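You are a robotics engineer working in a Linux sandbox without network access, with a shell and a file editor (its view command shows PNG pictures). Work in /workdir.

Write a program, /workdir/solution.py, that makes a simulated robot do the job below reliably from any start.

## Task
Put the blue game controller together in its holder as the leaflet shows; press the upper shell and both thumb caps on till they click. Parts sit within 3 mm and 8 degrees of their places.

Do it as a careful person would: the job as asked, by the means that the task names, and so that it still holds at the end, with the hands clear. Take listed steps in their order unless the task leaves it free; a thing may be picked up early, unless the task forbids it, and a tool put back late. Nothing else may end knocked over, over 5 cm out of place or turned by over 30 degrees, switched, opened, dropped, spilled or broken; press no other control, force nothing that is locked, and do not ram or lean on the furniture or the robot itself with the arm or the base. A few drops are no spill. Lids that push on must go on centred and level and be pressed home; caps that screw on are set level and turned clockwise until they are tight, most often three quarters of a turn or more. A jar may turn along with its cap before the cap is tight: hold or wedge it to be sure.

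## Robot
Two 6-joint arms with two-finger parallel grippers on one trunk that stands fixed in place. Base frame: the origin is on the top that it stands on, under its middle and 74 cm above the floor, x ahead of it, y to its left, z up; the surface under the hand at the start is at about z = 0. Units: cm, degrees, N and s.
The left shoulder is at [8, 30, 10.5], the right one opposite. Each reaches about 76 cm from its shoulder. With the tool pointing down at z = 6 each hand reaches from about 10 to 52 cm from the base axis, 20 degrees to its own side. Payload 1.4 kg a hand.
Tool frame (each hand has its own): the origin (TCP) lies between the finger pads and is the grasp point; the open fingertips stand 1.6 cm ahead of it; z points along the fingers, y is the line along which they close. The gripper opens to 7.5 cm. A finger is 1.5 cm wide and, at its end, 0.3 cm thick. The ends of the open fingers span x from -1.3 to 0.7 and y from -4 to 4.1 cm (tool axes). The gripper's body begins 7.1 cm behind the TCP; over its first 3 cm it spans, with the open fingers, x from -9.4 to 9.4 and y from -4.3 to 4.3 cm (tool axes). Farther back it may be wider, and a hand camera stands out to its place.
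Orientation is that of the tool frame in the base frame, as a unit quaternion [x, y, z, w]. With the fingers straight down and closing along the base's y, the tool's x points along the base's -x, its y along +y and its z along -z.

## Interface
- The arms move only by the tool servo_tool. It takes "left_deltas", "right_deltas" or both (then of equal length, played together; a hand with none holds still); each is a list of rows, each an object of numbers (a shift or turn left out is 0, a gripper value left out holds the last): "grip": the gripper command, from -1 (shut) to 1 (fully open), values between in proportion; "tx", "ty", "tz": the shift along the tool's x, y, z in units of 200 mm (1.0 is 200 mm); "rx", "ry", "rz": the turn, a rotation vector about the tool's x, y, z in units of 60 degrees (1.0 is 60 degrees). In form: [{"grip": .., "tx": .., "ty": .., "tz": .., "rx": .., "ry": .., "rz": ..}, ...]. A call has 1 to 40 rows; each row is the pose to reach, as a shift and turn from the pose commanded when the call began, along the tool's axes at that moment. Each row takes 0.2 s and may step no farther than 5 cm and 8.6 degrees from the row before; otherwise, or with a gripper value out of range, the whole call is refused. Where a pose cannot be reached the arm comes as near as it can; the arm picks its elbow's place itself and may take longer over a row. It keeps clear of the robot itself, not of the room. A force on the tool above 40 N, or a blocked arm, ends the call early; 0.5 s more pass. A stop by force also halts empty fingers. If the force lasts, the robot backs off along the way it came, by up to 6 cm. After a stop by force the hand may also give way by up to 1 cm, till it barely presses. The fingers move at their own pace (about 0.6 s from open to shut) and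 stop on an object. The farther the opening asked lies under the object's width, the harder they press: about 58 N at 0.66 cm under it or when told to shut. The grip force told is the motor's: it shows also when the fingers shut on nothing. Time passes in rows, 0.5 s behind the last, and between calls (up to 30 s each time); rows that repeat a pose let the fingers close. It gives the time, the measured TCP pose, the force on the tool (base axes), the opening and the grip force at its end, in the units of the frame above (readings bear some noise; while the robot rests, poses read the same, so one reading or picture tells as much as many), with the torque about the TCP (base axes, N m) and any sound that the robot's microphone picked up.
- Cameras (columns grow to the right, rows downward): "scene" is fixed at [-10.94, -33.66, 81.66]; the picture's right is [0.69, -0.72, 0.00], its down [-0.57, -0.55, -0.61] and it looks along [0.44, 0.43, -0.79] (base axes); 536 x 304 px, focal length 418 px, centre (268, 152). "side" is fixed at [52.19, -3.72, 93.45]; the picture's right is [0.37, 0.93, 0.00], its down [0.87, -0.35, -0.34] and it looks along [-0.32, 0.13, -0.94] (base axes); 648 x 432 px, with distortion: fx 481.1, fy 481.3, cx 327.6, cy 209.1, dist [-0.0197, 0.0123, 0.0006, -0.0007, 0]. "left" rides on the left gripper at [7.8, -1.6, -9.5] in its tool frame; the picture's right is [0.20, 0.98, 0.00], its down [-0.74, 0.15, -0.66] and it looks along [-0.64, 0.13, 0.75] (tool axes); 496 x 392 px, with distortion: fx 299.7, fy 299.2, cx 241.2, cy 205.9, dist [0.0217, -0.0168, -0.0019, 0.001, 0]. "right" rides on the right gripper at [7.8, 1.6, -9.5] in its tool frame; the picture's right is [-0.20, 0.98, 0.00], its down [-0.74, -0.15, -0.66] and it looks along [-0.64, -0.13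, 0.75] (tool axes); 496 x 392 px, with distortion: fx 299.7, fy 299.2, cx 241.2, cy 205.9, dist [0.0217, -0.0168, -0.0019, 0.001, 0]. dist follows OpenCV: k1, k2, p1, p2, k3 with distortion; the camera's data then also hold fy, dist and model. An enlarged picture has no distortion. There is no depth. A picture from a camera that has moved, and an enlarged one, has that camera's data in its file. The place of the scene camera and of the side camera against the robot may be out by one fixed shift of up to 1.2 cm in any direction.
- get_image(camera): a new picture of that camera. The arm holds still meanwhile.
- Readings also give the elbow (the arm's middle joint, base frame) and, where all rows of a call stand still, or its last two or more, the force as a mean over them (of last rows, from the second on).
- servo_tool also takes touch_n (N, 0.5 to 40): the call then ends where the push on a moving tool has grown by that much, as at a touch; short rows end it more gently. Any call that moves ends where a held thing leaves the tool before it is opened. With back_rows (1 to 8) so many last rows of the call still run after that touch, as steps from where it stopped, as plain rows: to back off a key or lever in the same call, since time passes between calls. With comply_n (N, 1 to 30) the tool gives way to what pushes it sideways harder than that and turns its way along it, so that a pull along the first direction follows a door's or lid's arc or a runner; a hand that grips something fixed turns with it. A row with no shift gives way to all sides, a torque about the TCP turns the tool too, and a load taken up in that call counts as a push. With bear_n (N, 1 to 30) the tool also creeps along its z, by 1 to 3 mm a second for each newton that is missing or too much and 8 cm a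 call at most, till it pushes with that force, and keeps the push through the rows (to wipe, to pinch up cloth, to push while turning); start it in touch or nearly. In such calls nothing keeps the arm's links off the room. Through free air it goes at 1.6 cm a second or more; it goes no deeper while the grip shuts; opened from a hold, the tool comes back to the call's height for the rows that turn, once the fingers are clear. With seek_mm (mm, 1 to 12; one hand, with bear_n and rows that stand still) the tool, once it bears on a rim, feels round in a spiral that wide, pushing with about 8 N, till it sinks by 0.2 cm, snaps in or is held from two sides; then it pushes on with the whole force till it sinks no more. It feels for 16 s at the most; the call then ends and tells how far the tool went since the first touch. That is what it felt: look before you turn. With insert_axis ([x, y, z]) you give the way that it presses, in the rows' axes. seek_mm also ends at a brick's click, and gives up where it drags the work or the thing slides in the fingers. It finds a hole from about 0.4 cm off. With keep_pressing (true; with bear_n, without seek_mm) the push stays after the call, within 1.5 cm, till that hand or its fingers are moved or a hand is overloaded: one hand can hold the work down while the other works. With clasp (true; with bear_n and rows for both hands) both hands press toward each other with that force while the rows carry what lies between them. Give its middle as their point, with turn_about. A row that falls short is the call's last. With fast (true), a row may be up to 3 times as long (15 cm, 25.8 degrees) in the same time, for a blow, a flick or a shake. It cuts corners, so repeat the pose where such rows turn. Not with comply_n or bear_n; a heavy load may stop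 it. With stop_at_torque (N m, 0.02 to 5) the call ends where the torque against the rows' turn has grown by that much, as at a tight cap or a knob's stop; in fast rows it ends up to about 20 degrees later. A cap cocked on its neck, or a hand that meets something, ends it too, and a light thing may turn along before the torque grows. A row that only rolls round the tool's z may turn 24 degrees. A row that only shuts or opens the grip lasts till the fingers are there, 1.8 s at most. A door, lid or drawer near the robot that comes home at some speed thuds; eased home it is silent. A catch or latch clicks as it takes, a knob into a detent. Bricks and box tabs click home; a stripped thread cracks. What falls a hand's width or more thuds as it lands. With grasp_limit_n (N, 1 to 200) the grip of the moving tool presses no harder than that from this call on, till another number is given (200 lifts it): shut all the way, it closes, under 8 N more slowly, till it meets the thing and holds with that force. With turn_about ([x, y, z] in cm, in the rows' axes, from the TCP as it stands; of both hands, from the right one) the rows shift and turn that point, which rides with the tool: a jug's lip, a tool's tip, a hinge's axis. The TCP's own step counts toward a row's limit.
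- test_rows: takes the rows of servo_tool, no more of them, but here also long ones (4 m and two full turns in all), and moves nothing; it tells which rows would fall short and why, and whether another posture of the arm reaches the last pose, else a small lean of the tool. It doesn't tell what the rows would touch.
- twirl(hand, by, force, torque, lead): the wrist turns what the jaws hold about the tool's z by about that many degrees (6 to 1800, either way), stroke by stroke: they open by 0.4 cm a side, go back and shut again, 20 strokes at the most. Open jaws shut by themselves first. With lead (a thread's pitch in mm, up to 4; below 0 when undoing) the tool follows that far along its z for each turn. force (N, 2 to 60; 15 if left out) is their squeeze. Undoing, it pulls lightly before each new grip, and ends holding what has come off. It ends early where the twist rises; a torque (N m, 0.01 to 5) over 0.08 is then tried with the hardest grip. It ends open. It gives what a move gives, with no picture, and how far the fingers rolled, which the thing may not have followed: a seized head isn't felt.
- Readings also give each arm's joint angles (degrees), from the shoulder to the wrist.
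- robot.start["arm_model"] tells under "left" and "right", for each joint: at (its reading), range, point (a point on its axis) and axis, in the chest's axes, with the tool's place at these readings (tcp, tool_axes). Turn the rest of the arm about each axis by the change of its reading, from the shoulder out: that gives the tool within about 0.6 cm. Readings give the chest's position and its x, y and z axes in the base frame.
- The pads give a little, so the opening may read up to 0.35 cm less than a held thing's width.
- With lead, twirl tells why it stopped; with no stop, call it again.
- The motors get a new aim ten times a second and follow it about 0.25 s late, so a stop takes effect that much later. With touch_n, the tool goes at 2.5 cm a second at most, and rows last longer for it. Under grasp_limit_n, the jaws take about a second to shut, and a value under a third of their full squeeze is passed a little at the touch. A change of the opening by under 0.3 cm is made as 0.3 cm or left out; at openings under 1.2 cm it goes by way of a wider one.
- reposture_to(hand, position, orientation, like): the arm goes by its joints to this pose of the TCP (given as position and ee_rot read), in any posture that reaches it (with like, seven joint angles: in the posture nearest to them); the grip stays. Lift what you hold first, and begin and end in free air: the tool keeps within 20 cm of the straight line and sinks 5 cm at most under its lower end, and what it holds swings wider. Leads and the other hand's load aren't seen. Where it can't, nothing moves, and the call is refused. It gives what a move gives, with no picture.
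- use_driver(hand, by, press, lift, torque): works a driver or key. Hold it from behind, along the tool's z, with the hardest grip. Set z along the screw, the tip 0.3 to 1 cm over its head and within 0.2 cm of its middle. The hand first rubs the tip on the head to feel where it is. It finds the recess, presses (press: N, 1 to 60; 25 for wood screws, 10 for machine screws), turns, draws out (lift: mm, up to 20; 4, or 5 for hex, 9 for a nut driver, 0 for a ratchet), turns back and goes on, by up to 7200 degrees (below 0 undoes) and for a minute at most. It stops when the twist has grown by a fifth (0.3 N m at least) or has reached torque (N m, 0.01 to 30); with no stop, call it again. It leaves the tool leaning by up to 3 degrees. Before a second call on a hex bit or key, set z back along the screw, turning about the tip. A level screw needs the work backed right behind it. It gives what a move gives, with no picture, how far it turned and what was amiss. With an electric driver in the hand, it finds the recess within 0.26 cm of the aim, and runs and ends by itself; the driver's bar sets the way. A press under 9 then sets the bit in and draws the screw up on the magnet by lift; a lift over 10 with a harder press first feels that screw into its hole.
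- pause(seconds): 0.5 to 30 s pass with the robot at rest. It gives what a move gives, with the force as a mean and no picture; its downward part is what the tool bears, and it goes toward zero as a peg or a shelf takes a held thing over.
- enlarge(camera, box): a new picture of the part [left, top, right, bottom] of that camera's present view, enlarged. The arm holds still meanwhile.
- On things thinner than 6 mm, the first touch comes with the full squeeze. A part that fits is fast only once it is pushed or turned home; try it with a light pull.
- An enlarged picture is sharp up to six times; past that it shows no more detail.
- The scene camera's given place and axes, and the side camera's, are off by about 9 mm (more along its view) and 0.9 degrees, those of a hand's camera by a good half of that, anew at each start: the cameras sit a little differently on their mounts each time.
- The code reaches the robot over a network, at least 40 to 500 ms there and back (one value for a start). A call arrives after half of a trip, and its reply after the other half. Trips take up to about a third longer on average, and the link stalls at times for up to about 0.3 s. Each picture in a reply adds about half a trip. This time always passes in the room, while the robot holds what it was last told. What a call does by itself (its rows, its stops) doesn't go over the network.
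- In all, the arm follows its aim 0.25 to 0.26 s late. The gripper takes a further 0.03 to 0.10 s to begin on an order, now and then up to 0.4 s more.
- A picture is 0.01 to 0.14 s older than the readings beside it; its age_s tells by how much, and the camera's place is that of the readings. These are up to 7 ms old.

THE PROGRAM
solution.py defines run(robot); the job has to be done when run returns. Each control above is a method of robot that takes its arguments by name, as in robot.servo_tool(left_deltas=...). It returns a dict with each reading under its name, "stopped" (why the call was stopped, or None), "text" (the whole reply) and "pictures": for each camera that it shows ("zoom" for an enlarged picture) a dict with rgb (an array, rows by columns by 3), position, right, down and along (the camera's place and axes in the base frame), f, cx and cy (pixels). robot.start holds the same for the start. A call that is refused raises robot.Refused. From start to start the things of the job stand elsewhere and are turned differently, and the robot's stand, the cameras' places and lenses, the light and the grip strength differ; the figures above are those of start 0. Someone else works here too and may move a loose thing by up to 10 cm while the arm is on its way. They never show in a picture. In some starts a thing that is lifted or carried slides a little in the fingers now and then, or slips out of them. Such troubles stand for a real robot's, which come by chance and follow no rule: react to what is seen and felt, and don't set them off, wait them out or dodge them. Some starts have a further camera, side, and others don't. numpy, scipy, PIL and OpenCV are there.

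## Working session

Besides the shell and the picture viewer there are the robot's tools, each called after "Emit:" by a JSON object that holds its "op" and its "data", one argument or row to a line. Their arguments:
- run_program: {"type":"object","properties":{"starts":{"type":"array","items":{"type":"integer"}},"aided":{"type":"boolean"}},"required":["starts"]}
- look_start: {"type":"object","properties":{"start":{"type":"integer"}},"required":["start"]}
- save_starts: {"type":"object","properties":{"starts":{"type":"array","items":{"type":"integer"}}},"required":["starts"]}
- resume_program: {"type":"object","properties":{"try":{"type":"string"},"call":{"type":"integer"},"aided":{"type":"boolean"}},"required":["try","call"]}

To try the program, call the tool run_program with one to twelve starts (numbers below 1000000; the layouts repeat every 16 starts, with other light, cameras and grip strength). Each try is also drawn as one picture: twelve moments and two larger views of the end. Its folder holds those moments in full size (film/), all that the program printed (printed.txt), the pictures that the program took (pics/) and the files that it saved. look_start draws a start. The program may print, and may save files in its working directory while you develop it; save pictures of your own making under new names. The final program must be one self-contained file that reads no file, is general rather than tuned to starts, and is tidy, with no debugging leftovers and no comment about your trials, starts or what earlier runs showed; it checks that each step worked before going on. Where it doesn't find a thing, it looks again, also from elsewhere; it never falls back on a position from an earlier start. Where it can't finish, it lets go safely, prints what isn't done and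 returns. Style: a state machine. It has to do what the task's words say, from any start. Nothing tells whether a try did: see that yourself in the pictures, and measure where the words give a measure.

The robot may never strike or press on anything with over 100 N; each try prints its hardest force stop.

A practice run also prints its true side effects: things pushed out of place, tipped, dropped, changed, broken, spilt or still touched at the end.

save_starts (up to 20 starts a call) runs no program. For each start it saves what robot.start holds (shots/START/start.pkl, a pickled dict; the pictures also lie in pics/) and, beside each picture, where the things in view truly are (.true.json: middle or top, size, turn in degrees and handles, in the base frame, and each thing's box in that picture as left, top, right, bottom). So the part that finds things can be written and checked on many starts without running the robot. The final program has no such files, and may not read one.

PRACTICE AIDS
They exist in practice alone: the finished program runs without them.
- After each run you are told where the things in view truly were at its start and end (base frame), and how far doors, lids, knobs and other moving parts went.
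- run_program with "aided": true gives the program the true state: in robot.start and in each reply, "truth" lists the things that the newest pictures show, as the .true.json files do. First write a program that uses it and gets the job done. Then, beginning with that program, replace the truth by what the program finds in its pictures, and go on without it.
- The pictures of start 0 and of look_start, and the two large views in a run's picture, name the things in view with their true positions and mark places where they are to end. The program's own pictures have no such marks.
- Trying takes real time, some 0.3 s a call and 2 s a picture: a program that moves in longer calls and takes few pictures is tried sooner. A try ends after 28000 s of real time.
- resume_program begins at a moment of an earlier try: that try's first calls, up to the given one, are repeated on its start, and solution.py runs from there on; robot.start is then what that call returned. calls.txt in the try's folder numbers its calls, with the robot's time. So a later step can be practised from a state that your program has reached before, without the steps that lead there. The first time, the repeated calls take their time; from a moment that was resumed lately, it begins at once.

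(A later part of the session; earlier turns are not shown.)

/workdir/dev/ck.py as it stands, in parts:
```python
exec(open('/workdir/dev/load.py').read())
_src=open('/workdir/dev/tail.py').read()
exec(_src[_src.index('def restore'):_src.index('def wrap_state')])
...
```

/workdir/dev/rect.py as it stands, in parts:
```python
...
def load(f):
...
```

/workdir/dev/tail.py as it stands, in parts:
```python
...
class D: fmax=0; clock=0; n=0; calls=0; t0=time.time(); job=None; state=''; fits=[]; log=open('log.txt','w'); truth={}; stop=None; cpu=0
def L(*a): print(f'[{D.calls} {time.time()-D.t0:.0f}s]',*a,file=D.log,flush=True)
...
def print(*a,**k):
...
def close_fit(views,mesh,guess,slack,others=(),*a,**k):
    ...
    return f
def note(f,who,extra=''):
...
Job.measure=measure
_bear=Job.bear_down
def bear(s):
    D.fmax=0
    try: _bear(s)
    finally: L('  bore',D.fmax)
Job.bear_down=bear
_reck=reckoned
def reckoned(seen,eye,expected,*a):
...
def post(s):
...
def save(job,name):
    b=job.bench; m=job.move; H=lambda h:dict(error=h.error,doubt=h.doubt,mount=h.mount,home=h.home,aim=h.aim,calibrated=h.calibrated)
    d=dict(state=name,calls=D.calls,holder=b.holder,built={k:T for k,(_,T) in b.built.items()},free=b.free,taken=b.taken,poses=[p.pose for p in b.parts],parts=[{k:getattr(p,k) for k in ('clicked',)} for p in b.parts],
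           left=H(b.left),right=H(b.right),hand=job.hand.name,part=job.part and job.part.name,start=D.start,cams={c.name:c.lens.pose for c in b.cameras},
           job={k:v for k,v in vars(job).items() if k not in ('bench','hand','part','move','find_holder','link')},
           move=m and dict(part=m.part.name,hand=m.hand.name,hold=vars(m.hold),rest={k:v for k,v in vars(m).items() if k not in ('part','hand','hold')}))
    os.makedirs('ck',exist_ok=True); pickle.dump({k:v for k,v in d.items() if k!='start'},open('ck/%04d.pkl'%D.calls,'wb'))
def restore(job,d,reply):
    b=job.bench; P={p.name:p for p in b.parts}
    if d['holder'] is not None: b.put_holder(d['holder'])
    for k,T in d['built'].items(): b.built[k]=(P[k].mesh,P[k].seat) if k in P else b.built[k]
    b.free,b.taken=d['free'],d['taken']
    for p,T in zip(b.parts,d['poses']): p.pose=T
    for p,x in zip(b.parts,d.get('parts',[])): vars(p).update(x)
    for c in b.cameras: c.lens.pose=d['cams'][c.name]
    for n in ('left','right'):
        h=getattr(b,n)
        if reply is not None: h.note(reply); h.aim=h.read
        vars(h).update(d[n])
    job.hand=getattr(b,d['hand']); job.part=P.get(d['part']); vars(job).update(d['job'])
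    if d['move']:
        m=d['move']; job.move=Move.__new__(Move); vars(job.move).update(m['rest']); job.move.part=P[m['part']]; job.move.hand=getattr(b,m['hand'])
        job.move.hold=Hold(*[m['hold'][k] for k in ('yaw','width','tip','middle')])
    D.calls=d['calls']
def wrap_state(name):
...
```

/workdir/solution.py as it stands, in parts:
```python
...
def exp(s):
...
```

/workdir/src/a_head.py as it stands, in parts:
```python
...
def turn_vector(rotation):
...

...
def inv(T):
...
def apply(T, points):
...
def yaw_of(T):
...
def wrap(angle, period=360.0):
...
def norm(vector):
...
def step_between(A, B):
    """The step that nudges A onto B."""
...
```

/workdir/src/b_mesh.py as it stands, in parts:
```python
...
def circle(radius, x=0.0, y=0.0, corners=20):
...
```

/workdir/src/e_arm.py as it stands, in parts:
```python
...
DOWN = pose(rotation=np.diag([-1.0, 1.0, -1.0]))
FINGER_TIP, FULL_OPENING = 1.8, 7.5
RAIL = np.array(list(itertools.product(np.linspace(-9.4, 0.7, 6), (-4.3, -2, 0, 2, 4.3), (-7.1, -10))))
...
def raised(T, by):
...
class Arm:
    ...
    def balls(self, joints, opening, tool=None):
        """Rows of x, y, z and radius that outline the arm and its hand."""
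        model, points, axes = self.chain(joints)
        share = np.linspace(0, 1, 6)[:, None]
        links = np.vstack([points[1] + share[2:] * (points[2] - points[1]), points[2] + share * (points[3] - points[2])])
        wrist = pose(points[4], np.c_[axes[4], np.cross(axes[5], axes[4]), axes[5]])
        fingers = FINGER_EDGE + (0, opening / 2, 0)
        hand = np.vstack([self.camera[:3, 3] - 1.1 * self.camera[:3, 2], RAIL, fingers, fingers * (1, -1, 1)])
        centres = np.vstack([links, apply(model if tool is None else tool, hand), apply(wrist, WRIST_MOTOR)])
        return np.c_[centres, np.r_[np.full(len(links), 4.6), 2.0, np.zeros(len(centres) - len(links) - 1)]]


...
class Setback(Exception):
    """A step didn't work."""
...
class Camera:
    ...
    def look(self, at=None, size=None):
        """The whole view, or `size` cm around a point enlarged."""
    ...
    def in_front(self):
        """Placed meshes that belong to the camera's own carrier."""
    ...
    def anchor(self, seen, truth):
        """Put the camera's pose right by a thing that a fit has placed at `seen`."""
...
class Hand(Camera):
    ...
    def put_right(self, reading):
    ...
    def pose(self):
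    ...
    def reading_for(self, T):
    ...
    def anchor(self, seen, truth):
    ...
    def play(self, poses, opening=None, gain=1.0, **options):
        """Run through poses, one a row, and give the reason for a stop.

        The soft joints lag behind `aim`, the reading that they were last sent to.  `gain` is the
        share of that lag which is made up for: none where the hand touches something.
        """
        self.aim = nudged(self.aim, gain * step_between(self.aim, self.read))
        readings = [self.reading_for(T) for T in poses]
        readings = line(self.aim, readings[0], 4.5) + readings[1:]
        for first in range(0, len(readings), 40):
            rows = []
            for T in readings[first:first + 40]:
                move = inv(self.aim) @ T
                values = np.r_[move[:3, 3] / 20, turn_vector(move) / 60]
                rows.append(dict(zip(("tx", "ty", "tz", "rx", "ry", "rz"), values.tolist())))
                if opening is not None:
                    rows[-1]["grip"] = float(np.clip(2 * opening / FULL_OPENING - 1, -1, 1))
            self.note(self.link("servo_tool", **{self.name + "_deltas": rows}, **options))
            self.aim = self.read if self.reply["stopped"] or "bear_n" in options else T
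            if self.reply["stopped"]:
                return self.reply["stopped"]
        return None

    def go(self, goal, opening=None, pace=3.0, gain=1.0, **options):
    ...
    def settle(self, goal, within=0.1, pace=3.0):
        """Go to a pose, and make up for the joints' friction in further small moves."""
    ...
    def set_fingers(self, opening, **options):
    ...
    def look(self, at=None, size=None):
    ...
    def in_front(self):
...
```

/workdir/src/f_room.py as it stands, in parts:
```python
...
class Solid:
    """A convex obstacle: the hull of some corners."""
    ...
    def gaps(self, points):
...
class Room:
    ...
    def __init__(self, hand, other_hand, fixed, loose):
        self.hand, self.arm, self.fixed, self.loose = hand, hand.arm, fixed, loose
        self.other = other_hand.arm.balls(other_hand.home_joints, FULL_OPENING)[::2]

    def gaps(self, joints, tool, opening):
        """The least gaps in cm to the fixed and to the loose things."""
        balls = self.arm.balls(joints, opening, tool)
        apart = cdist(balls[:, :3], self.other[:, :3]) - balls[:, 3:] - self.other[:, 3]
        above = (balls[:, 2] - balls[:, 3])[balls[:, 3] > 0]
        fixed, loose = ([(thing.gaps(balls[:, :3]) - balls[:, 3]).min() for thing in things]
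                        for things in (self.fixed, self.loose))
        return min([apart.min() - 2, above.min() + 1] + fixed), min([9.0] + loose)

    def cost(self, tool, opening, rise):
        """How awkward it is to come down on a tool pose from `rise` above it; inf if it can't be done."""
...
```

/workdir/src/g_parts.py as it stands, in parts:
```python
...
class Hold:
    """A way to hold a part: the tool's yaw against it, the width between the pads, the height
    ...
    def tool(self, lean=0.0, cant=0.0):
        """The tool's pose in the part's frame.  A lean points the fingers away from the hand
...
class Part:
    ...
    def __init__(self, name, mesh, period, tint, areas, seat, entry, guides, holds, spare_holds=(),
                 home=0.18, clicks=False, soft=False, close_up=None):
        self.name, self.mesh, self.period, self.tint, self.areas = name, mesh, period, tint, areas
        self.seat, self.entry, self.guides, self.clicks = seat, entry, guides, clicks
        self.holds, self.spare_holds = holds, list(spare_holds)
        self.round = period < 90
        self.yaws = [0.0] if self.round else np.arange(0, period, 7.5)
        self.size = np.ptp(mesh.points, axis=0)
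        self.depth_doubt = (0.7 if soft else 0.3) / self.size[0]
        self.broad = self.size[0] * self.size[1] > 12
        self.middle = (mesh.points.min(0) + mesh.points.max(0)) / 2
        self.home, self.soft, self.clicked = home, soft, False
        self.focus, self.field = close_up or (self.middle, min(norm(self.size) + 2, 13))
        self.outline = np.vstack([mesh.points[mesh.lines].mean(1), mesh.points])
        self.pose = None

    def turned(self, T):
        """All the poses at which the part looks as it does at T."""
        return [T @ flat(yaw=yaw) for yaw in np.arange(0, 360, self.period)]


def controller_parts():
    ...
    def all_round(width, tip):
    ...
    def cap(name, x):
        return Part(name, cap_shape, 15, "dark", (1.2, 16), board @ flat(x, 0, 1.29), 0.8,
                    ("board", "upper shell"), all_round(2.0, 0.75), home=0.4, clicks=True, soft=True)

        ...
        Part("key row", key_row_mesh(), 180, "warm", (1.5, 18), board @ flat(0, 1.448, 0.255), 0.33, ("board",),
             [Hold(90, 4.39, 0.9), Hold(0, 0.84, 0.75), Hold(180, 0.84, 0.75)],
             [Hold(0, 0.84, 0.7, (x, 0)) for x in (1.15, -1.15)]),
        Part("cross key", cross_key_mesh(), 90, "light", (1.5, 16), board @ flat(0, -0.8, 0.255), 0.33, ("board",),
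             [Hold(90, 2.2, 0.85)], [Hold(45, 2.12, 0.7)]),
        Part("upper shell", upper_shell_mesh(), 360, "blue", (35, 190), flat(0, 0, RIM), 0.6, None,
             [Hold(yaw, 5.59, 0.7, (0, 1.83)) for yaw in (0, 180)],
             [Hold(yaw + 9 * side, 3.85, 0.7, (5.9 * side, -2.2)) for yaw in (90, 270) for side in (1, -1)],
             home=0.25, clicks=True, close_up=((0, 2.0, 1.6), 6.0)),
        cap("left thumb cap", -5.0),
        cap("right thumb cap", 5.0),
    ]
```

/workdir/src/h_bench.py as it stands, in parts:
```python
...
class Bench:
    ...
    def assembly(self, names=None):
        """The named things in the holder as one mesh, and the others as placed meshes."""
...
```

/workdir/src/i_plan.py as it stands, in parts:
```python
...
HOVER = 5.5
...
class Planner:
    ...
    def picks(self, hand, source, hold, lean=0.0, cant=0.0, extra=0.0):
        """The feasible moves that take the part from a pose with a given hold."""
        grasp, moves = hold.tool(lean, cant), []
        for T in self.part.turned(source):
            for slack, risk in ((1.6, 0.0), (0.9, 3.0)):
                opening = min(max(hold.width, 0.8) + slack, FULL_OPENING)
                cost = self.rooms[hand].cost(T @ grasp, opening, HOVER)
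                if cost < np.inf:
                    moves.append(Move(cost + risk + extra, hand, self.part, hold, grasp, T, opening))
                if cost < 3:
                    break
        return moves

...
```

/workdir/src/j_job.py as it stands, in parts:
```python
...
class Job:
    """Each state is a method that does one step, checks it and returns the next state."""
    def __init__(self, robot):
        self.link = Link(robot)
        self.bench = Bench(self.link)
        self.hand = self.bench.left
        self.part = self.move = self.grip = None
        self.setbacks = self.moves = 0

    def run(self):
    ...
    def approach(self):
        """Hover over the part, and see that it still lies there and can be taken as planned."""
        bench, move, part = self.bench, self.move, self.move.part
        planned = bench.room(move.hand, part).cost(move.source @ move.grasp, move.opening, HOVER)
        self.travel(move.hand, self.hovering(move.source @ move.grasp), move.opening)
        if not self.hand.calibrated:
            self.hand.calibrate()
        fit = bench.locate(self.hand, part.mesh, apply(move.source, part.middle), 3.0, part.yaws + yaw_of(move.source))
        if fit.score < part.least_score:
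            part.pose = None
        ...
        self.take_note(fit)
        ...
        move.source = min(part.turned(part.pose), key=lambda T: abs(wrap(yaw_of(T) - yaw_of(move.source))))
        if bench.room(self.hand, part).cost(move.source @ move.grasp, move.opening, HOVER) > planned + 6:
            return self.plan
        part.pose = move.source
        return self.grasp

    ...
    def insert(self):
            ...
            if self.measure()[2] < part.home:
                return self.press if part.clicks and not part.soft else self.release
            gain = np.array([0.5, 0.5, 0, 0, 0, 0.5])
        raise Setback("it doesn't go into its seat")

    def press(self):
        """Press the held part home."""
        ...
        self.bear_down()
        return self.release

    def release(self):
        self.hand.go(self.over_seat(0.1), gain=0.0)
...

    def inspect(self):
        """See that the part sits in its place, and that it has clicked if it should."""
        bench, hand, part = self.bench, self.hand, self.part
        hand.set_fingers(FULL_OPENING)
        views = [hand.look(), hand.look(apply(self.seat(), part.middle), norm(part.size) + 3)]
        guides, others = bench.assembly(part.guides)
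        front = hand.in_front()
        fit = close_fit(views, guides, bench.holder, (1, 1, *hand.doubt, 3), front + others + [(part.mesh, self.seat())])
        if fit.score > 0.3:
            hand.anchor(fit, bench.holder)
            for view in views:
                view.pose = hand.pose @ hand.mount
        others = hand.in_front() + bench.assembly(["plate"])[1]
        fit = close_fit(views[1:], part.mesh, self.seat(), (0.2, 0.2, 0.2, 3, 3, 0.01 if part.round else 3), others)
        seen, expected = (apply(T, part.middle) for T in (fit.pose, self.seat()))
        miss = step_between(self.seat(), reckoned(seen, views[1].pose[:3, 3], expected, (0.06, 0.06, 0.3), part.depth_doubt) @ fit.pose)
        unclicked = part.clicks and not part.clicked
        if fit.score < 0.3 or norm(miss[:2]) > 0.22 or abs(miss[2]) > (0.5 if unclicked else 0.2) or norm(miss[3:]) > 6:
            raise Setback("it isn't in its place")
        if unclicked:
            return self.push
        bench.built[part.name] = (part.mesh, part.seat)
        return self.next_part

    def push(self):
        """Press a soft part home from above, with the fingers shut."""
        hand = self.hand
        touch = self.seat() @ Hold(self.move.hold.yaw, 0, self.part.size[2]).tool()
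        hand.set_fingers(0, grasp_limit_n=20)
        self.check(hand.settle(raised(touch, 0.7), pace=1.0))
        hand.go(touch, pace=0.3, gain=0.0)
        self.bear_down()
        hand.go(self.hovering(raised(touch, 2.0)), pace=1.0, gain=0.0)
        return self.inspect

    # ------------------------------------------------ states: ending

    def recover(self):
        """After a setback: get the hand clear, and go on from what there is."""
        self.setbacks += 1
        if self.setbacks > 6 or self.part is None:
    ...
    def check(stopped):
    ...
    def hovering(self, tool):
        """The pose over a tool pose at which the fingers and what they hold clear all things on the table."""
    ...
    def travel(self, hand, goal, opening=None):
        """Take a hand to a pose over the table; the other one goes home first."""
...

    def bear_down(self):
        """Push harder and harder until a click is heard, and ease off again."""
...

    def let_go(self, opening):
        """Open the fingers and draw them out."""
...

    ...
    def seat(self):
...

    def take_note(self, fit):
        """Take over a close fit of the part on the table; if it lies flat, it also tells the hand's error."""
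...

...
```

View /tmp/m.png

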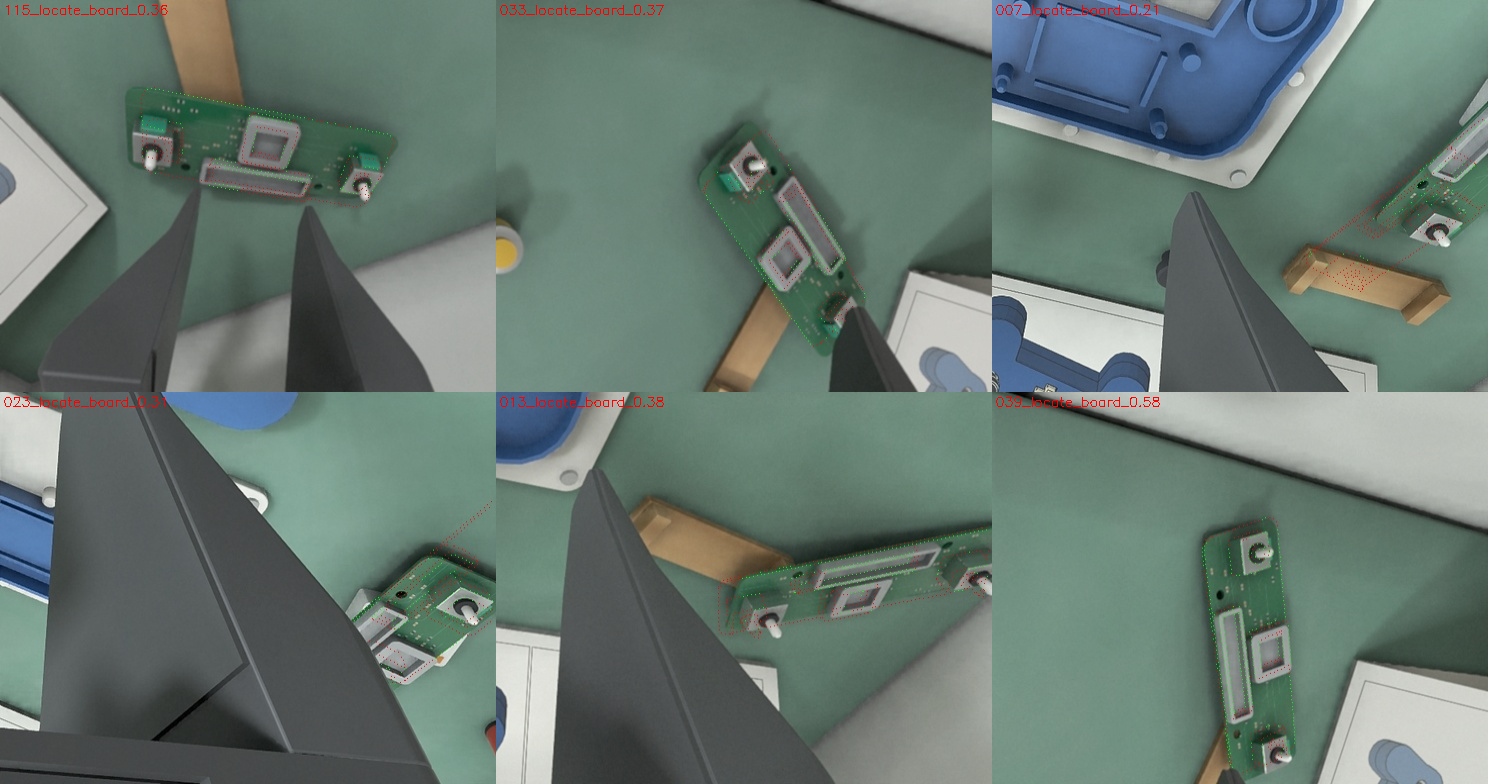

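```bash
cd /workdir; python3 - <<'EOF'
import re
def sub(f,a,b,n=1):
    s=open(f).read(); assert s.count(a)>=1,(f,a); open(f,'w').write(s.replace(a,b) if n==0 else s.replace(a,b,n))
J='src/j_job.py'; G='src/g_parts.py'; E='src/e_arm.py'; P='src/i_plan.py'
sub(J,'''                return self.press if part.clicks and not part.soft else self.release
''','''                return self.release
''')
s=open(J).read()
a=s.index('    def press(self):'); b=s.index('    def release(self):'); s=s[:a]+s[b:]
a=s.index('    def inspect(self):'); b=s.index('    # ------------------------------------------------ states: ending')
s=s[:a]+'''    def inspect(self):
        """See that the part sits in its place, and that it has clicked if it should."""
        bench, hand, part = self.bench, self.hand, self.part
        hand.set_fingers(FULL_OPENING)
        view = self.sight_seat()
        others = hand.in_front() + bench.assembly(["plate"])[1]
        fit = close_fit([view], part.mesh, self.seat(), (0.2, 0.2, 0.2, 3, 3, 0.01 if part.round else 3), others)
        seen, expected = (apply(T, part.middle) for T in (fit.pose, self.seat()))
        miss = step_between(self.seat(), reckoned(seen, view.pose[:3, 3], expected, (0.06, 0.06, 0.3), part.depth_doubt) @ fit.pose)
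        unclicked = part.presses and not self.link.clicks
        if fit.score < 0.3 or norm(miss[:2]) > 0.22 or abs(miss[2]) > (0.5 if unclicked else 0.2) or norm(miss[3:]) > 6:
            raise Setback("it isn't in its place")
        if unclicked:
            return self.press
        bench.built[part.name] = (part.mesh, part.seat)
        return self.next_part

    def press(self):
        """Press the part from above with the fingertips, harder and harder until it clicks."""
        hand, part = self.hand, self.part
        room = self.bench.room(hand, loose=False)
        holds = part.presses[self.setbacks % len(part.presses)]
        hold = min(holds, key=lambda hold: room.cost(self.seat() @ hold.tool(), FULL_OPENING, 2.0))
        touch = self.seat() @ hold.tool()
        if abs(wrap(yaw_of(inv(hand.pose) @ touch))) > 20:
            self.travel(hand, raised(touch, 3.0))
            self.sight_seat()
        hand.set_fingers(hold.width, grasp_limit_n=20)
        self.check(hand.settle(raised(touch, 0.7), pace=1.0))
        hand.go(touch, pace=0.3, gain=0.0)
        start, depth = hand.put_right(hand.aim), 0.0
        while not self.link.clicks and depth < 10:
            depth += 0.6 if hand.force[2] < 30 else 0.2
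            if hand.go(raised(start, -depth), pace=0.2, gain=0.0):
                break
        hand.go(start, pace=0.5, gain=0.0)
        hand.go(self.hovering(raised(touch, 2.0)), pace=1.0, gain=0.0)
        if not self.link.clicks:
            raise Setback("it doesn't click")
        return self.inspect

'''+s[b:]
a=s.index('    def bear_down(self):'); b=s.index('    def let_go('); s=s[:a]+s[b:]
s=s.replace('''    def take_note(self, fit):''','''    def sight_seat(self):
        """Put the hand's pose right by the things round the part's seat, and give a close view of it."""
        bench, hand, part = self.bench, self.hand, self.part
        views = [hand.look(), hand.look(apply(self.seat(), part.middle), norm(part.size) + 3)]
        guides, others = bench.assembly(part.guides)
        others += hand.in_front() + [(part.mesh, self.seat())]
        fit = close_fit(views, guides, bench.holder, (1, 1, *hand.doubt, 3), others, 0.6)
        if fit.score > 0.3:
            hand.anchor(fit, bench.holder)
            views[1].pose = hand.pose @ hand.mount
        return views[1]

    def take_note(self, fit):''')
s=s.replace('''        self.setbacks = self.moves = 0
        if self.part is None:''','''        self.setbacks = self.moves = self.link.clicks = 0
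        if self.part is None:''')
s=s.replace('''        if bench.room(self.hand, part).cost(move.source @ move.grasp, move.opening, HOVER) > planned + 6:
            return self.plan
''','''        if not self.hand.reaches(move.source @ move.grasp):
            part.failed.append(move.source @ move.grasp)
            return self.plan
        if bench.room(self.hand, part).cost(move.source @ move.grasp, move.opening, HOVER) > planned + 6:
            return self.plan
''')
open(J,'w').write(s)
sub(G,'home=0.18, clicks=False, soft=False','home=0.18, presses=(), soft=False')
sub(G,'self.seat, self.entry, self.guides, self.clicks = seat, entry, guides, clicks','self.seat, self.entry, self.guides, self.presses = seat, entry, guides, presses')
sub(G,'self.home, self.soft, self.clicked = home, soft, False','self.home, self.soft = home, soft')
sub(G,'        self.pose = None\n','        self.pose, self.failed = None, []\n')
sub(G,'home=0.4, clicks=True, soft=True','home=0.4, presses=[all_round(0, 1.7)], soft=True')
sub(G,'home=0.25, clicks=True, close_up=((0, 2.0, 1.6), 6.0))','home=0.25, close_up=((0, 2.0, 1.6), 6.0),\n             presses=[[Hold(yaw, 5.4, 1.95, (0, y)) for yaw in (90, 270)] for y in (0.6, 1.6, -0.2)])')
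sub(P,'''                cost = self.rooms[hand].cost(T @ grasp, opening, HOVER)
''','''                cost = self.rooms[hand].cost(T @ grasp, opening, HOVER) + self.part.misgiving(T @ grasp)
''')
sub(G,'''    def turned(self, T):''','''    def misgiving(self, tool):
        """The extra cost of a tool pose that is like some at which the part couldn't be taken."""
        steps = [step_between(tool, T) for T in self.failed]
        return sum(12 * np.exp(-norm(step[:3]) ** 2 / 8 - (norm(step[3:]) / 25) ** 2) for step in steps)

    def turned(self, T):''')
sub(E,'''            rows = []
            for T in readings[first:first + 40]:
                move = inv(self.aim) @ T
                values = np.r_[move[:3, 3] / 20, turn_vector(move) / 60]
                rows.append(dict(zip(("tx", "ty", "tz", "rx", "ry", "rz"), values.tolist())))
                if opening is not None:
                    rows[-1]["grip"] = float(np.clip(2 * opening / FULL_OPENING - 1, -1, 1))
            self.note(self.link("servo_tool", **{self.name + "_deltas": rows}, **options))
            self.aim = self.read if self.reply["stopped"] or "bear_n" in options else T
            if self.reply["stopped"]:
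                return self.reply["stopped"]
        return None
''','''            batch = readings[first:first + 40]
            self.note(self.link("servo_tool", **self.rows(batch, opening), **options))
            self.aim = self.read if self.reply["stopped"] else batch[-1]
            if self.reply["stopped"]:
                return self.reply["stopped"]
        return None

    def rows(self, readings, opening=None):
        grip = {} if opening is None else {"grip": float(np.clip(2 * opening / FULL_OPENING - 1, -1, 1))}
        moves = [inv(self.aim) @ T for T in readings]
        values = [np.r_[move[:3, 3] / 20, turn_vector(move) / 60].tolist() for move in moves]
        return {self.name + "_deltas": [dict(zip(("tx", "ty", "tz", "rx", "ry", "rz"), row), **grip) for row in values]}

    def reaches(self, goal):
        """Ask the robot whether the hand gets to a pose nearby, with a little to spare."""
        rows = self.rows([self.reading_for(T) for T in (goal, raised(goal, -0.5))])
        return "fall short" not in self.link("test_rows", **rows)["text"]
''')
sub('src/f_room.py','''        return min([apart.min() - 2, above.min() + 1] + fixed), min([9.0] + loose)''','''        own_base = (self.base.gaps(balls[LINK_BALLS:, :3]) - balls[LINK_BALLS:, 3]).min()
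        return min([apart.min() - 2, above.min() + 1, own_base] + fixed), min([9.0] + loose)''')
sub('src/f_room.py','''FULL_OPENING)[::2]
''','''FULL_OPENING)[::2]
        self.base = Solid([(x, y, z) for x, y in circle(5.0, *self.arm.base, 10) for z in (-5, 18)])
''')
sub(E,'FINGER_TIP, FULL_OPENING = 1.8, 7.5','FINGER_TIP, FULL_OPENING, LINK_BALLS = 1.8, 7.5, 10')
sub(E,'np.full(len(links), 4.6), 2.0, np.zeros(len(centres) - len(links) - 1)','np.full(LINK_BALLS, 4.6), 2.0, np.zeros(len(centres) - LINK_BALLS - 1)')
T='dev/tail.py'
s=open(T).read()
a=s.index('_bear=Job.bear_down'); b=s.index('_reck=reckoned')
s=s[:a]+s[b:]
s=s.replace("for k in ('clicked',)} for p in b.parts],","for k in ('failed',)} for p in b.parts],clicks=job.link.clicks,")
s=s.replace("    D.calls=d['calls']","    D.calls=d['calls']; job.link.clicks=d.get('clicks',0)")
s=s.replace("        r=f(s)\n","        D.fmax=0\n        try: r=f(s)\n        finally:\n            if name=='press': L('  bore',D.fmax)\n")
open(T,'w').write(s)
EOF
python3 - <<'EOF'
import pickle
o=pickle.load(open('/workdir/runs/034_start0/reach.pkl','rb')); print([x[6] for x in o if 'short' not in x[6]][:1])
EOF
cat > dev/r.py <<'EOF'
D.stop=lambda s,n: (n in ('recover','give_up') or D.calls>1100) and post(s)
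EOF
./build.sh dev/tail.py dev/r.py
```

```text
['every row is in reach']
```

Emit:
{"op": "run_program", "data": {
  "starts": [3,6,7,8,9,10,11,12,13,15],
  "aided": true
}}

```text
start 3: the program ran to its end; ended at 488 s after 527 calls; force stops 0; side effects: none; picture: runs/035_start3/film.png
truly, at the start (base frame, cm): red rumble motor middle [44.0, 24.4, 1.2], turned -179.0 degrees; yellow rumble motor middle [19.0, 31.0, 1.2], turned -131.0 degrees; battery pack middle [22.8, 37.6, 0.6], turned 142.0 degrees; controller board middle [38.4, 38.6, 1.1], turned -171.0 degrees; cross key middle [32.4, 9.0, 0.9], turned -158.0 degrees; orange key row middle [28.2, 29.0, 0.9], turned 64.0 degrees; upper controller shell middle [36.0, -5.1, 1.0], turned 149.0 degrees; thumb cap middle [22.6, 13.1, 0.9], turned 42.0 degrees; thumb cap middle [22.4, 21.5, 0.9], turned -176.0 degrees; lower controller shell middle [36.8, 22.0, 1.7], turned -90.0 degrees; small board rest middle [45.5, 34.5, 0.7], turned -101.0 degrees; keypad board middle [47.0, -25.0, 2.4], turned -90.0 degrees; key switch middle [33.2, -25.5, 0.8], turned -90.0 degrees; long board rest middle [47.0, -25.0, 0.7], turned -90.0 degrees; keypad case middle [36.2, -40.0, 1.0], turned -90.0 degrees; key switch middle [32.8, -20.5, 0.8], turned -90.0 degrees
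truly, at the end (base frame, cm): red rumble motor middle [34.3, 27.9, 2.1], turned 175.0 degrees; yellow rumble motor middle [34.4, 16.1, 2.1], turned 157.0 degrees; battery pack middle [38.5, 22.1, 1.5], turned 90.0 degrees; controller board middle [38.5, 22.0, 3.2], turned -90.0 degrees; cross key middle [37.6, 22.0, 3.2], turned -90.0 degrees; orange key row middle [39.9, 22.0, 3.2], turned 90.0 degrees; upper controller shell middle [36.8, 22.1, 2.8], turned -90.0 degrees; thumb cap middle [38.5, 27.0, 4.3], turned 85.0 degrees; thumb cap middle [38.5, 17.0, 4.3], turned 162.0 degrees; lower controller shell middle [36.8, 22.1, 1.7], turned -90.0 degrees; small board rest middle [45.5, 34.5, 0.7], turned -101.0 degrees; keypad board middle [47.0, -25.0, 2.4], turned -90.0 degrees; key switch middle [33.2, -25.5, 0.8], turned -90.0 degrees; long board rest middle [47.0, -25.0, 0.7], turned -90.0 degrees; keypad case middle [36.2, -40.0, 1.0], turned -90.0 degrees; key switch middle [32.8, -20.5, 0.8], turned -90.0 degrees
the controller is assembled

start 6: the program ran to its end; ended at 750 s after 650 calls; force stops 0; side effects: none; picture: runs/035_start6/film.png
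truly, at the start (base frame, cm): red rumble motor middle [42.4, -2.8, 1.2], turned 23.0 degrees; yellow rumble motor middle [18.1, 19.4, 1.2], turned 71.0 degrees; battery pack middle [36.7, 25.6, 0.6], turned 65.0 degrees; controller board middle [21.2, 9.1, 1.1], turned 73.0 degrees; cross key middle [13.9, 7.4, 0.9], turned 14.0 degrees; orange key row middle [29.2, -12.9, 0.9], turned 34.0 degrees; upper controller shell middle [40.5, -13.9, 1.0], turned -94.0 degrees; thumb cap middle [27.0, -2.1, 0.9], turned 95.0 degrees; thumb cap middle [49.0, 16.3, 0.9], turned -34.0 degrees; small board rest middle [46.5, 31.0, 0.7], turned -90.0 degrees; key switch middle [32.8, -30.5, 0.8], turned -90.0 degrees; key switch middle [33.2, -25.5, 0.8], turned -90.0 degrees; keypad board middle [47.0, -35.0, 2.4], turned -90.0 degrees; key switch middle [33.2, -35.5, 0.8], turned -90.0 degrees; long board rest middle [47.0, -35.0, 0.7], turned -90.0 degrees; key switch middle [27.4, -30.5, 0.8], turned -90.0 degrees
truly, at the end (base frame, cm): red rumble motor middle [34.3, 17.9, 2.1], turned 94.0 degrees; yellow rumble motor middle [34.3, 6.1, 2.1], turned 53.0 degrees; battery pack middle [38.5, 12.0, 1.5], turned -90.0 degrees; controller board middle [38.5, 11.9, 3.2], turned -90.0 degrees; cross key middle [37.6, 11.9, 3.2], turned 90.0 degrees; orange key row middle [39.9, 11.9, 3.2], turned 90.0 degrees; upper controller shell middle [36.8, 11.9, 2.8], turned -90.0 degrees; thumb cap middle [38.5, 6.9, 4.3], turned 154.0 degrees; thumb cap middle [38.5, 16.9, 4.3], turned 55.0 degrees; small board rest middle [46.5, 31.0, 0.7], turned -90.0 degrees; key switch middle [32.8, -30.5, 0.8], turned -90.0 degrees; keypad board middle [47.0, -35.0, 2.4], turned -90.0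 degrees; key switch middle [33.2, -25.5, 0.8], turned -90.0 degrees; key switch middle [33.2, -35.5, 0.8], turned -90.0 degrees; long board rest middle [47.0, -35.0, 0.7], turned -90.0 degrees; key switch middle [27.4, -30.5, 0.8], turned -90.0 degrees
the controller is assembled

start 7: the program ran to its end; ended at 398 s after 384 calls; force stops 0; side effects: none; picture: runs/035_start7/film.png
truly, at the start (base frame, cm): red rumble motor middle [16.6, 0.3, 1.2], turned 105.0 degrees; yellow rumble motor middle [45.6, 20.8, 1.2], turned 177.0 degrees; battery pack middle [30.4, 39.7, 0.6], turned -94.0 degrees; controller board middle [18.3, 30.5, 1.1], turned -88.0 degrees; cross key middle [13.1, 24.4, 0.9], turned -93.0 degrees; orange key row middle [28.1, 10.0, 0.9], turned -105.0 degrees; upper controller shell middle [35.4, -6.4, 1.0], turned -86.0 degrees; thumb cap middle [37.1, -23.3, 0.9], turned -83.0 degrees; thumb cap middle [23.3, -9.0, 0.9], turned 172.0 degrees; small board rest middle [46.5, 31.0, 0.7], turned -90.0 degrees; key switch middle [32.8, -30.5, 0.8], turned -90.0 degrees; keypad board middle [47.0, -35.0, 2.4], turned -90.0 degrees; key switch middle [33.2, -25.5, 0.8], turned -90.0 degrees; key switch middle [33.2, -35.5, 0.8], turned -90.0 degrees; long board rest middle [47.0, -35.0, 0.7], turned -90.0 degrees; key switch middle [27.4, -30.5, 0.8], turned -90.0 degrees
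truly, at the end (base frame, cm): red rumble motor middle [34.3, 17.9, 2.1], turned 151.0 degrees; yellow rumble motor middle [34.3, 6.0, 2.1], turned -123.0 degrees; controller board middle [38.6, 12.0, 3.2], turned -90.0 degrees; cross key middle [13.1, 24.4, 0.9], turned -93.0 degrees; orange key row middle [40.0, 12.1, 3.2], turned -89.0 degrees; upper controller shell middle [35.4, -6.4, 1.0], turned -86.0 degrees; thumb cap middle [37.1, -23.3, 0.9], turned -83.0 degrees; thumb cap middle [23.3, -9.0, 0.9], turned 172.0 degrees; key switch middle [32.8, -30.5, 0.8], turned -90.0 degrees; keypad board middle [47.0, -35.0, 2.4], turned -90.0 degrees; key switch middle [33.2, -25.5, 0.8], turned -90.0 degrees; key switch middle [33.2, -35.5, 0.8], turned -90.0 degrees; long board rest middle [47.0, -35.0, 0.7], turned -90.0 degrees; key switch middle [27.4, -30.5, 0.8], turned -90.0 degrees; key switch middle [27.0, -25.5, 0.8], turned -90.0 degrees; keypad case middle [36.2, -50.0, 1.0], turned -90.0 degrees
cross key: no way to fetch it

start 8: the program ran to its end; ended at 249 s after 260 calls; force stops 0; side effects: gp keys is still touched; picture: runs/035_start8/film.png
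truly, at the start (base frame, cm): red rumble motor middle [31.7, 0.2, 1.2], turned 5.0 degrees; yellow rumble motor middle [26.0, 32.3, 1.2], turned -80.0 degrees; battery pack middle [34.9, 25.9, 0.6], turned 16.0 degrees; controller board middle [15.0, 24.5, 1.1], turned 93.0 degrees; cross key middle [16.0, 6.4, 0.9], turned -84.0 degrees; orange key row middle [13.9, -9.3, 0.9], turned 161.0 degrees; upper controller shell middle [33.2, -17.4, 1.0], turned -5.0 degrees; thumb cap middle [45.5, 5.5, 0.9], turned -147.0 degrees; thumb cap middle [44.0, 11.3, 0.9], turned -25.0 degrees; small board rest middle [41.5, 31.0, 0.7], turned -90.0 degrees; keypad board middle [42.0, -35.0, 2.4], turned -90.0 degrees; key switch middle [27.8, -30.5, 0.8], turned -90.0 degrees; key switch middle [28.2, -25.5, 0.8], turned -90.0 degrees; key switch middle [28.2, -35.5, 0.8], turned -90.0 degrees; key switch middle [22.4, -30.5, 0.8], turned -90.0 degrees; key switch middle [22.0, -25.5, 0.8], turned -90.0 degrees
truly, at the end (base frame, cm): red rumble motor middle [29.3, 17.9, 2.1], turned 66.0 degrees; yellow rumble motor middle [29.3, 6.0, 2.1], turned -140.0 degrees; battery pack middle [33.6, 12.0, 1.5], turned -90.0 degrees; controller board middle [33.5, 12.0, 3.2], turned -90.0 degrees; cross key middle [16.0, 6.4, 0.9], turned -84.0 degrees; orange key row middle [13.7, -9.4, 6.9], turned 160.0 degrees; upper controller shell middle [33.2, -17.4, 1.0], turned -5.0 degrees; thumb cap middle [45.5, 5.5, 0.9], turned -147.0 degrees; thumb cap middle [44.0, 11.3, 0.9], turned -25.0 degrees; keypad board middle [42.0, -35.0, 2.4], turned -90.0 degrees; long board rest middle [42.0, -35.0, 0.7], turned -90.0 degrees; key switch middle [27.8, -30.5, 0.8], turned -90.0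 degrees; key switch middle [28.2, -25.5, 0.8], turned -90.0 degrees; key switch middle [28.2, -35.5, 0.8], turned -90.0 degrees; key switch middle [22.0, -25.5, 0.8], turned -90.0 degrees; key switch middle [22.4, -30.5, 0.8], turned -90.0 degrees
key row: no free way

start 9: the program ran to its end; ended at 593 s after 583 calls; force stops 0; side effects: none; picture: runs/035_start9/film.png
truly, at the start (base frame, cm): red rumble motor middle [38.8, 36.4, 1.2], turned 155.0 degrees; yellow rumble motor middle [49.4, 15.3, 1.2], turned -8.0 degrees; battery pack middle [46.4, 25.4, 0.6], turned 115.0 degrees; controller board middle [20.9, 25.8, 1.1], turned -4.0 degrees; cross key middle [38.9, 29.6, 0.9], turned -44.0 degrees; orange key row middle [11.5, 5.1, 0.9], turned 11.0 degrees; upper controller shell middle [34.2, -4.0, 1.0], turned 31.0 degrees; thumb cap middle [46.9, -11.2, 0.9], turned 75.0 degrees; thumb cap middle [24.7, 18.3, 0.9], turned -88.0 degrees; keypad board middle [47.0, -30.0, 2.4], turned -90.0 degrees; key switch middle [33.2, -30.5, 0.8], turned -90.0 degrees; key switch middle [32.8, -25.5, 0.8], turned -90.0 degrees; small board rest middle [46.5, 36.0, 0.7], turned -90.0 degrees; key switch middle [33.2, -20.5, 0.8], turned -90.0 degrees; lower controller shell middle [36.8, 17.0, 1.7], turned -90.0 degrees; key switch middle [27.0, -30.5, 0.8], turned -90.0 degrees
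truly, at the end (base frame, cm): controller board middle [38.5, 17.0, 3.2], turned -91.0 degrees; cross key middle [37.7, 17.0, 3.2], turned -91.0 degrees; orange key row middle [39.9, 17.0, 3.2], turned 89.0 degrees; upper controller shell middle [36.8, 17.1, 2.8], turned -91.0 degrees; thumb cap middle [38.4, 12.0, 4.3], turned -164.0 degrees; thumb cap middle [38.6, 22.0, 4.3], turned -58.0 degrees; keypad board middle [47.0, -30.0, 2.4], turned -90.0 degrees; key switch middle [33.2, -30.5, 0.8], turned -90.0 degrees; key switch middle [32.8, -25.5, 0.8], turned -90.0 degrees; small board rest middle [46.5, 36.0, 0.7], turned -90.0 degrees; key switch middle [33.2, -20.5, 0.8], turned -90.0 degrees; lower controller shell middle [36.8, 17.1, 1.7], turned -90.0 degrees; key switch middle [27.0, -30.5, 0.8], turned -90.0 degrees; key switch middle [27.4, -25.5, 0.8], turned -90.0 degrees; keypad case middle [36.2, -45.0, 1.0], turned -90.0 degrees; key switch middle [27.0, -20.5, 0.8], turned -90.0 degrees
the controller is assembled

start 10: the program ran to its end; ended at 273 s after 286 calls; force stops 0; side effects: none; picture: runs/035_start10/film.png
truly, at the start (base frame, cm): red rumble motor middle [18.4, -0.4, 1.2], turned 168.0 degrees; yellow rumble motor middle [41.9, 26.0, 1.2], turned 65.0 degrees; battery pack middle [16.9, 14.2, 0.6], turned -94.0 degrees; controller board middle [54.5, 40.7, 1.1], turned 159.0 degrees; cross key middle [25.1, -4.7, 0.9], turned 128.0 degrees; orange key row middle [44.7, 4.5, 0.9], turned -128.0 degrees; upper controller shell middle [35.8, -9.6, 1.0], turned -99.0 degrees; thumb cap middle [20.7, 21.2, 0.9], turned 47.0 degrees; thumb cap middle [45.7, -1.4, 0.9], turned 115.0 degrees; key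 switch middle [32.8, -30.5, 0.8], turned -90.0 degrees; keypad board middle [47.0, -35.0, 2.4], turned -90.0 degrees; key switch middle [33.2, -25.5, 0.8], turned -90.0 degrees; key switch middle [33.2, -35.5, 0.8], turned -90.0 degrees; long board rest middle [47.0, -35.0, 0.7], turned -90.0 degrees; small board rest middle [49.5, 33.1, 0.7], turned -89.0 degrees; key switch middle [27.4, -30.5, 0.8], turned -90.0 degrees
truly, at the end (base frame, cm): red rumble motor middle [34.3, 17.9, 2.1], turned -164.0 degrees; yellow rumble motor middle [34.3, 6.1, 2.1], turned 33.0 degrees; controller board middle [38.5, 12.0, 3.2], turned -90.0 degrees; cross key middle [25.1, -4.7, 0.9], turned 128.0 degrees; orange key row middle [44.7, 4.5, 0.9], turned -128.0 degrees; upper controller shell middle [35.8, -9.6, 1.0], turned -99.0 degrees; thumb cap middle [20.7, 21.2, 0.9], turned 47.0 degrees; thumb cap middle [45.7, -1.4, 0.9], turned 115.0 degrees; lower controller shell middle [36.8, 12.0, 1.7], turned -90.0 degrees; thumb cap rest middle [49.0, -5.0, 0.7], turned -90.0 degrees; small board rest middle [49.5, 33.1, 0.7], turned -89.0 degrees; leaflet middle [63.6, 12.0, 13.3], turned -90.0 degrees; key switch middle [33.2, -25.5, 0.8], turned -90.0 degrees; key switch middle [27.0, -25.5, 0.8], turned -90.0 degrees; key switch middle [32.8, -30.5, 0.8], turned -90.0 degrees; key switch middle [27.4, -30.5, 0.8], turned -90.0 degrees
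key row: the fingers hold 0.0 cm, not 0.8

start 11: the program ran to its end; ended at 526 s after 497 calls; force stops 0; side effects: none; picture: runs/035_start11/film.png
truly, at the start (base frame, cm): red rumble motor middle [13.5, 57.3, 1.2], turned -106.0 degrees; yellow rumble motor middle [38.7, 54.0, 1.2], turned 92.0 degrees; battery pack middle [21.2, 47.1, 0.6], turned -157.0 degrees; controller board middle [33.4, 65.6, 1.1], turned -143.0 degrees; cross key middle [27.4, 34.0, 0.9], turned 126.0 degrees; orange key row middle [17.7, 20.7, 0.9], turned 35.0 degrees; upper controller shell middle [36.4, 18.0, 1.0], turned 150.0 degrees; thumb cap middle [49.8, 46.8, 0.9], turned 6.0 degrees; thumb cap middle [17.9, 37.5, 0.9], turned -47.0 degrees; keypad case middle [36.2, -20.0, 1.0], turned -90.0 degrees; keypad battery middle [46.5, -43.5, 0.5], turned -90.0 degrees; keypad cover middle [27.0, -20.0, 0.6], turned -90.0 degrees; small board rest middle [40.3, 62.3, 0.7], turned -72.0 degrees; leaflet middle [63.6, -20.0, 13.3], turned -90.0 degrees; keypad board middle [47.0, -5.0, 2.4], turned -90.0 degrees; lower controller shell middle [36.8, 42.0, 1.7], turned -90.0 degrees
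truly, at the end (base frame, cm): red rumble motor middle [34.4, 47.9, 2.1], turned -153.0 degrees; yellow rumble motor middle [34.2, 36.1, 2.1], turned 1.0 degrees; battery pack middle [38.5, 41.9, 1.5], turned 89.0 degrees; controller board middle [38.5, 41.9, 3.2], turned -90.0 degrees; cross key middle [37.7, 41.9, 3.2], turned 180.0 degrees; orange key row middle [39.9, 41.9, 3.2], turned 90.0 degrees; upper controller shell middle [36.8, 42.0, 2.8], turned -90.0 degrees; thumb cap middle [38.5, 46.9, 4.3], turned -11.0 degrees; thumb cap middle [38.4, 36.9, 4.3], turned -124.0 degrees; keypad case middle [36.2, -20.0, 1.0], turned -90.0 degrees; keypad battery middle [46.5, -43.5, 0.5], turned -90.0 degrees; keypad cover middle [27.0, -20.0, 0.6], turned -90.0 degrees; small board rest middle [40.3, 62.3, 0.7], turned -72.0 degrees; leaflet middle [63.6, -20.0, 13.3], turned -90.0 degrees; keypad board middle [47.0, -5.0, 2.4], turned -90.0 degrees; lower controller shell middle [36.8, 42.0, 1.7], turned -90.0 degrees
the controller is assembled

start 12: the program ran to its end; ended at 98 s after 89 calls; force stops 0; side effects: none; picture: runs/035_start12/film.png
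truly, at the start (base frame, cm): red rumble motor middle [18.1, -6.0, 1.2], turned -178.0 degrees; yellow rumble motor middle [26.5, 13.9, 1.2], turned 137.0 degrees; battery pack middle [35.7, 36.7, 0.6], turned -159.0 degrees; controller board middle [20.3, 24.5, 1.1], turned -92.0 degrees; cross key middle [45.9, 5.8, 0.9], turned 115.0 degrees; orange key row middle [22.2, -12.5, 0.9], turned 6.0 degrees; upper controller shell middle [40.4, -9.4, 1.0], turned 88.0 degrees; thumb cap middle [27.0, -7.3, 0.9], turned -56.0 degrees; thumb cap middle [49.7, 11.4, 0.9], turned -116.0 degrees; small board rest middle [46.5, 31.0, 0.7], turned -90.0 degrees; key switch middle [32.8, -30.5, 0.8], turned -90.0 degrees; keypad board middle [47.0, -35.0, 2.4], turned -90.0 degrees; key switch middle [33.2, -25.5, 0.8], turned -90.0 degrees; key switch middle [33.2, -35.5, 0.8], turned -90.0 degrees; key switch middle [27.4, -30.5, 0.8], turned -90.0 degrees; key switch middle [27.0, -25.5, 0.8], turned -90.0 degrees
truly, at the end (base frame, cm): red rumble motor middle [34.3, 17.9, 2.1], turned -148.0 degrees; yellow rumble motor middle [22.3, 5.4, 1.2], turned 139.0 degrees; battery pack middle [35.7, 36.7, 0.6], turned -159.0 degrees; controller board middle [20.3, 24.5, 1.1], turned -92.0 degrees; cross key middle [45.9, 5.8, 0.9], turned 115.0 degrees; orange key row middle [22.2, -12.5, 0.9], turned 6.0 degrees; upper controller shell middle [40.4, -9.4, 1.0], turned 88.0 degrees; thumb cap middle [27.0, -7.3, 0.9], turned -56.0 degrees; thumb cap middle [49.7, 11.4, 0.9], turned -116.0 degrees; lower controller shell middle [36.7, 12.0, 1.7], turned -90.0 degrees; key switch middle [32.8, -30.5, 0.8], turned -90.0 degrees; keypad board middle [47.0, -35.0, 2.4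], turned -90.0 degrees; key switch middle [33.2, -25.5, 0.8], turned -90.0 degrees; key switch middle [33.2, -35.5, 0.8], turned -90.0 degrees; long board rest middle [47.0, -35.0, 0.7], turned -90.0 degrees; key switch middle [27.4, -30.5, 0.8], turned -90.0 degrees
yellow motor: it no longer lies where it was seen

start 13: the program ran to its end; ended at 476 s after 481 calls; force stops 0; side effects: none; picture: runs/035_start13/film.png
truly, at the start (base frame, cm): red rumble motor middle [28.4, 47.9, 1.2], turned 146.0 degrees; yellow rumble motor middle [16.1, 45.5, 1.2], turned 161.0 degrees; battery pack middle [16.8, 38.8, 0.6], turned -160.0 degrees; controller board middle [33.9, 35.9, 1.1], turned -171.0 degrees; cross key middle [27.1, 14.1, 0.9], turned 20.0 degrees; orange key row middle [24.8, 24.4, 0.9], turned 169.0 degrees; upper controller shell middle [30.1, -0.5, 1.0], turned -117.0 degrees; thumb cap middle [16.7, 17.0, 0.9], turned -53.0 degrees; thumb cap middle [26.2, 19.6, 0.9], turned -64.0 degrees; keypad board middle [47.0, -25.0, 2.4], turned -90.0 degrees; lower controller shell middle [36.8, 22.0, 1.7], turned -90.0 degrees; key switch middle [33.2, -25.5, 0.8], turned -90.0 degrees; long board rest middle [47.0, -25.0, 0.7], turned -90.0 degrees; keypad case middle [36.2, -40.0, 1.0], turned -90.0 degrees; key switch middle [32.8, -20.5, 0.8], turned -90.0 degrees; small board rest middle [46.5, 41.0, 0.7], turned -90.0 degrees
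truly, at the end (base frame, cm): red rumble motor middle [34.2, 28.0, 2.1], turned 177.0 degrees; yellow rumble motor middle [34.2, 16.1, 2.1], turned 162.0 degrees; battery pack middle [38.4, 22.1, 1.5], turned 90.0 degrees; controller board middle [38.4, 22.0, 3.2], turned -90.0 degrees; cross key middle [37.6, 22.0, 3.2], turned 90.0 degrees; orange key row middle [39.8, 22.0, 3.2], turned 90.0 degrees; upper controller shell middle [36.7, 22.0, 2.8], turned -90.0 degrees; thumb cap middle [38.4, 17.0, 4.3], turned -52.0 degrees; thumb cap middle [38.5, 27.0, 4.3], turned -34.0 degrees; keypad board middle [47.0, -25.0, 2.4], turned -90.0 degrees; lower controller shell middle [36.7, 22.1, 1.7], turned -90.0 degrees; key switch middle [33.2, -25.5, 0.8], turned -90.0 degrees; long board rest middle [47.0, -25.0, 0.7], turned -90.0 degrees; keypad case middle [36.2, -40.0, 1.0], turned -90.0 degrees; key switch middle [32.8, -20.5, 0.8], turned -90.0 degrees; key switch middle [27.0, -25.5, 0.8], turned -90.0 degrees
the controller is assembled

start 15: the program ran to its end; ended at 152 s after 129 calls; force stops 0; side effects: none; picture: runs/035_start15/film.png
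truly, at the start (base frame, cm): red rumble motor middle [25.1, 12.7, 1.2], turned 132.0 degrees; yellow rumble motor middle [25.4, 1.3, 1.2], turned -96.0 degrees; battery pack middle [58.7, 39.5, 0.6], turned 100.0 degrees; controller board middle [37.7, 33.9, 1.1], turned 164.0 degrees; cross key middle [18.6, -11.1, 0.9], turned -39.0 degrees; orange key row middle [15.0, 2.5, 0.9], turned -106.0 degrees; upper controller shell middle [40.0, -10.1, 1.0], turned -90.0 degrees; thumb cap middle [20.3, 5.7, 0.9], turned -108.0 degrees; thumb cap middle [51.2, -12.6, 0.9], turned 27.0 degrees; small board rest middle [46.5, 31.0, 0.7], turned -90.0 degrees; key switch middle [32.8, -30.5, 0.8], turned -90.0 degrees; key switch middle [33.2, -25.5, 0.8], turned -90.0 degrees; keypad board middle [47.0, -35.0, 2.4], turned -90.0 degrees; key switch middle [33.2, -35.5, 0.8], turned -90.0 degrees; long board rest middle [47.0, -35.0, 0.7], turned -90.0 degrees; key switch middle [27.4, -30.5, 0.8], turned -90.0 degrees
truly, at the end (base frame, cm): red rumble motor middle [34.3, 17.9, 2.1], turned 148.0 degrees; yellow rumble motor middle [34.3, 6.0, 2.1], turned -65.0 degrees; battery pack middle [58.7, 39.5, 0.6], turned 100.0 degrees; controller board middle [37.7, 33.9, 1.1], turned 164.0 degrees; cross key middle [18.6, -11.1, 0.9], turned -39.0 degrees; orange key row middle [15.0, 2.5, 0.9], turned -106.0 degrees; upper controller shell middle [40.0, -10.1, 1.0], turned -90.0 degrees; thumb cap middle [20.3, 5.7, 0.9], turned -108.0 degrees; thumb cap middle [51.2, -12.6, 0.9], turned 27.0 degrees; small board rest middle [46.5, 31.0, 0.7], turned -90.0 degrees; key switch middle [32.8, -30.5, 0.8], turned -90.0 degrees; key switch middle [33.2, -25.5, 0.8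], turned -90.0 degrees; keypad board middle [47.0, -35.0, 2.4], turned -90.0 degrees; key switch middle [33.2, -35.5, 0.8], turned -90.0 degrees; long board rest middle [47.0, -35.0, 0.7], turned -90.0 degrees; key switch middle [27.4, -30.5, 0.8], turned -90.0 degrees
battery: no way to fetch it
```

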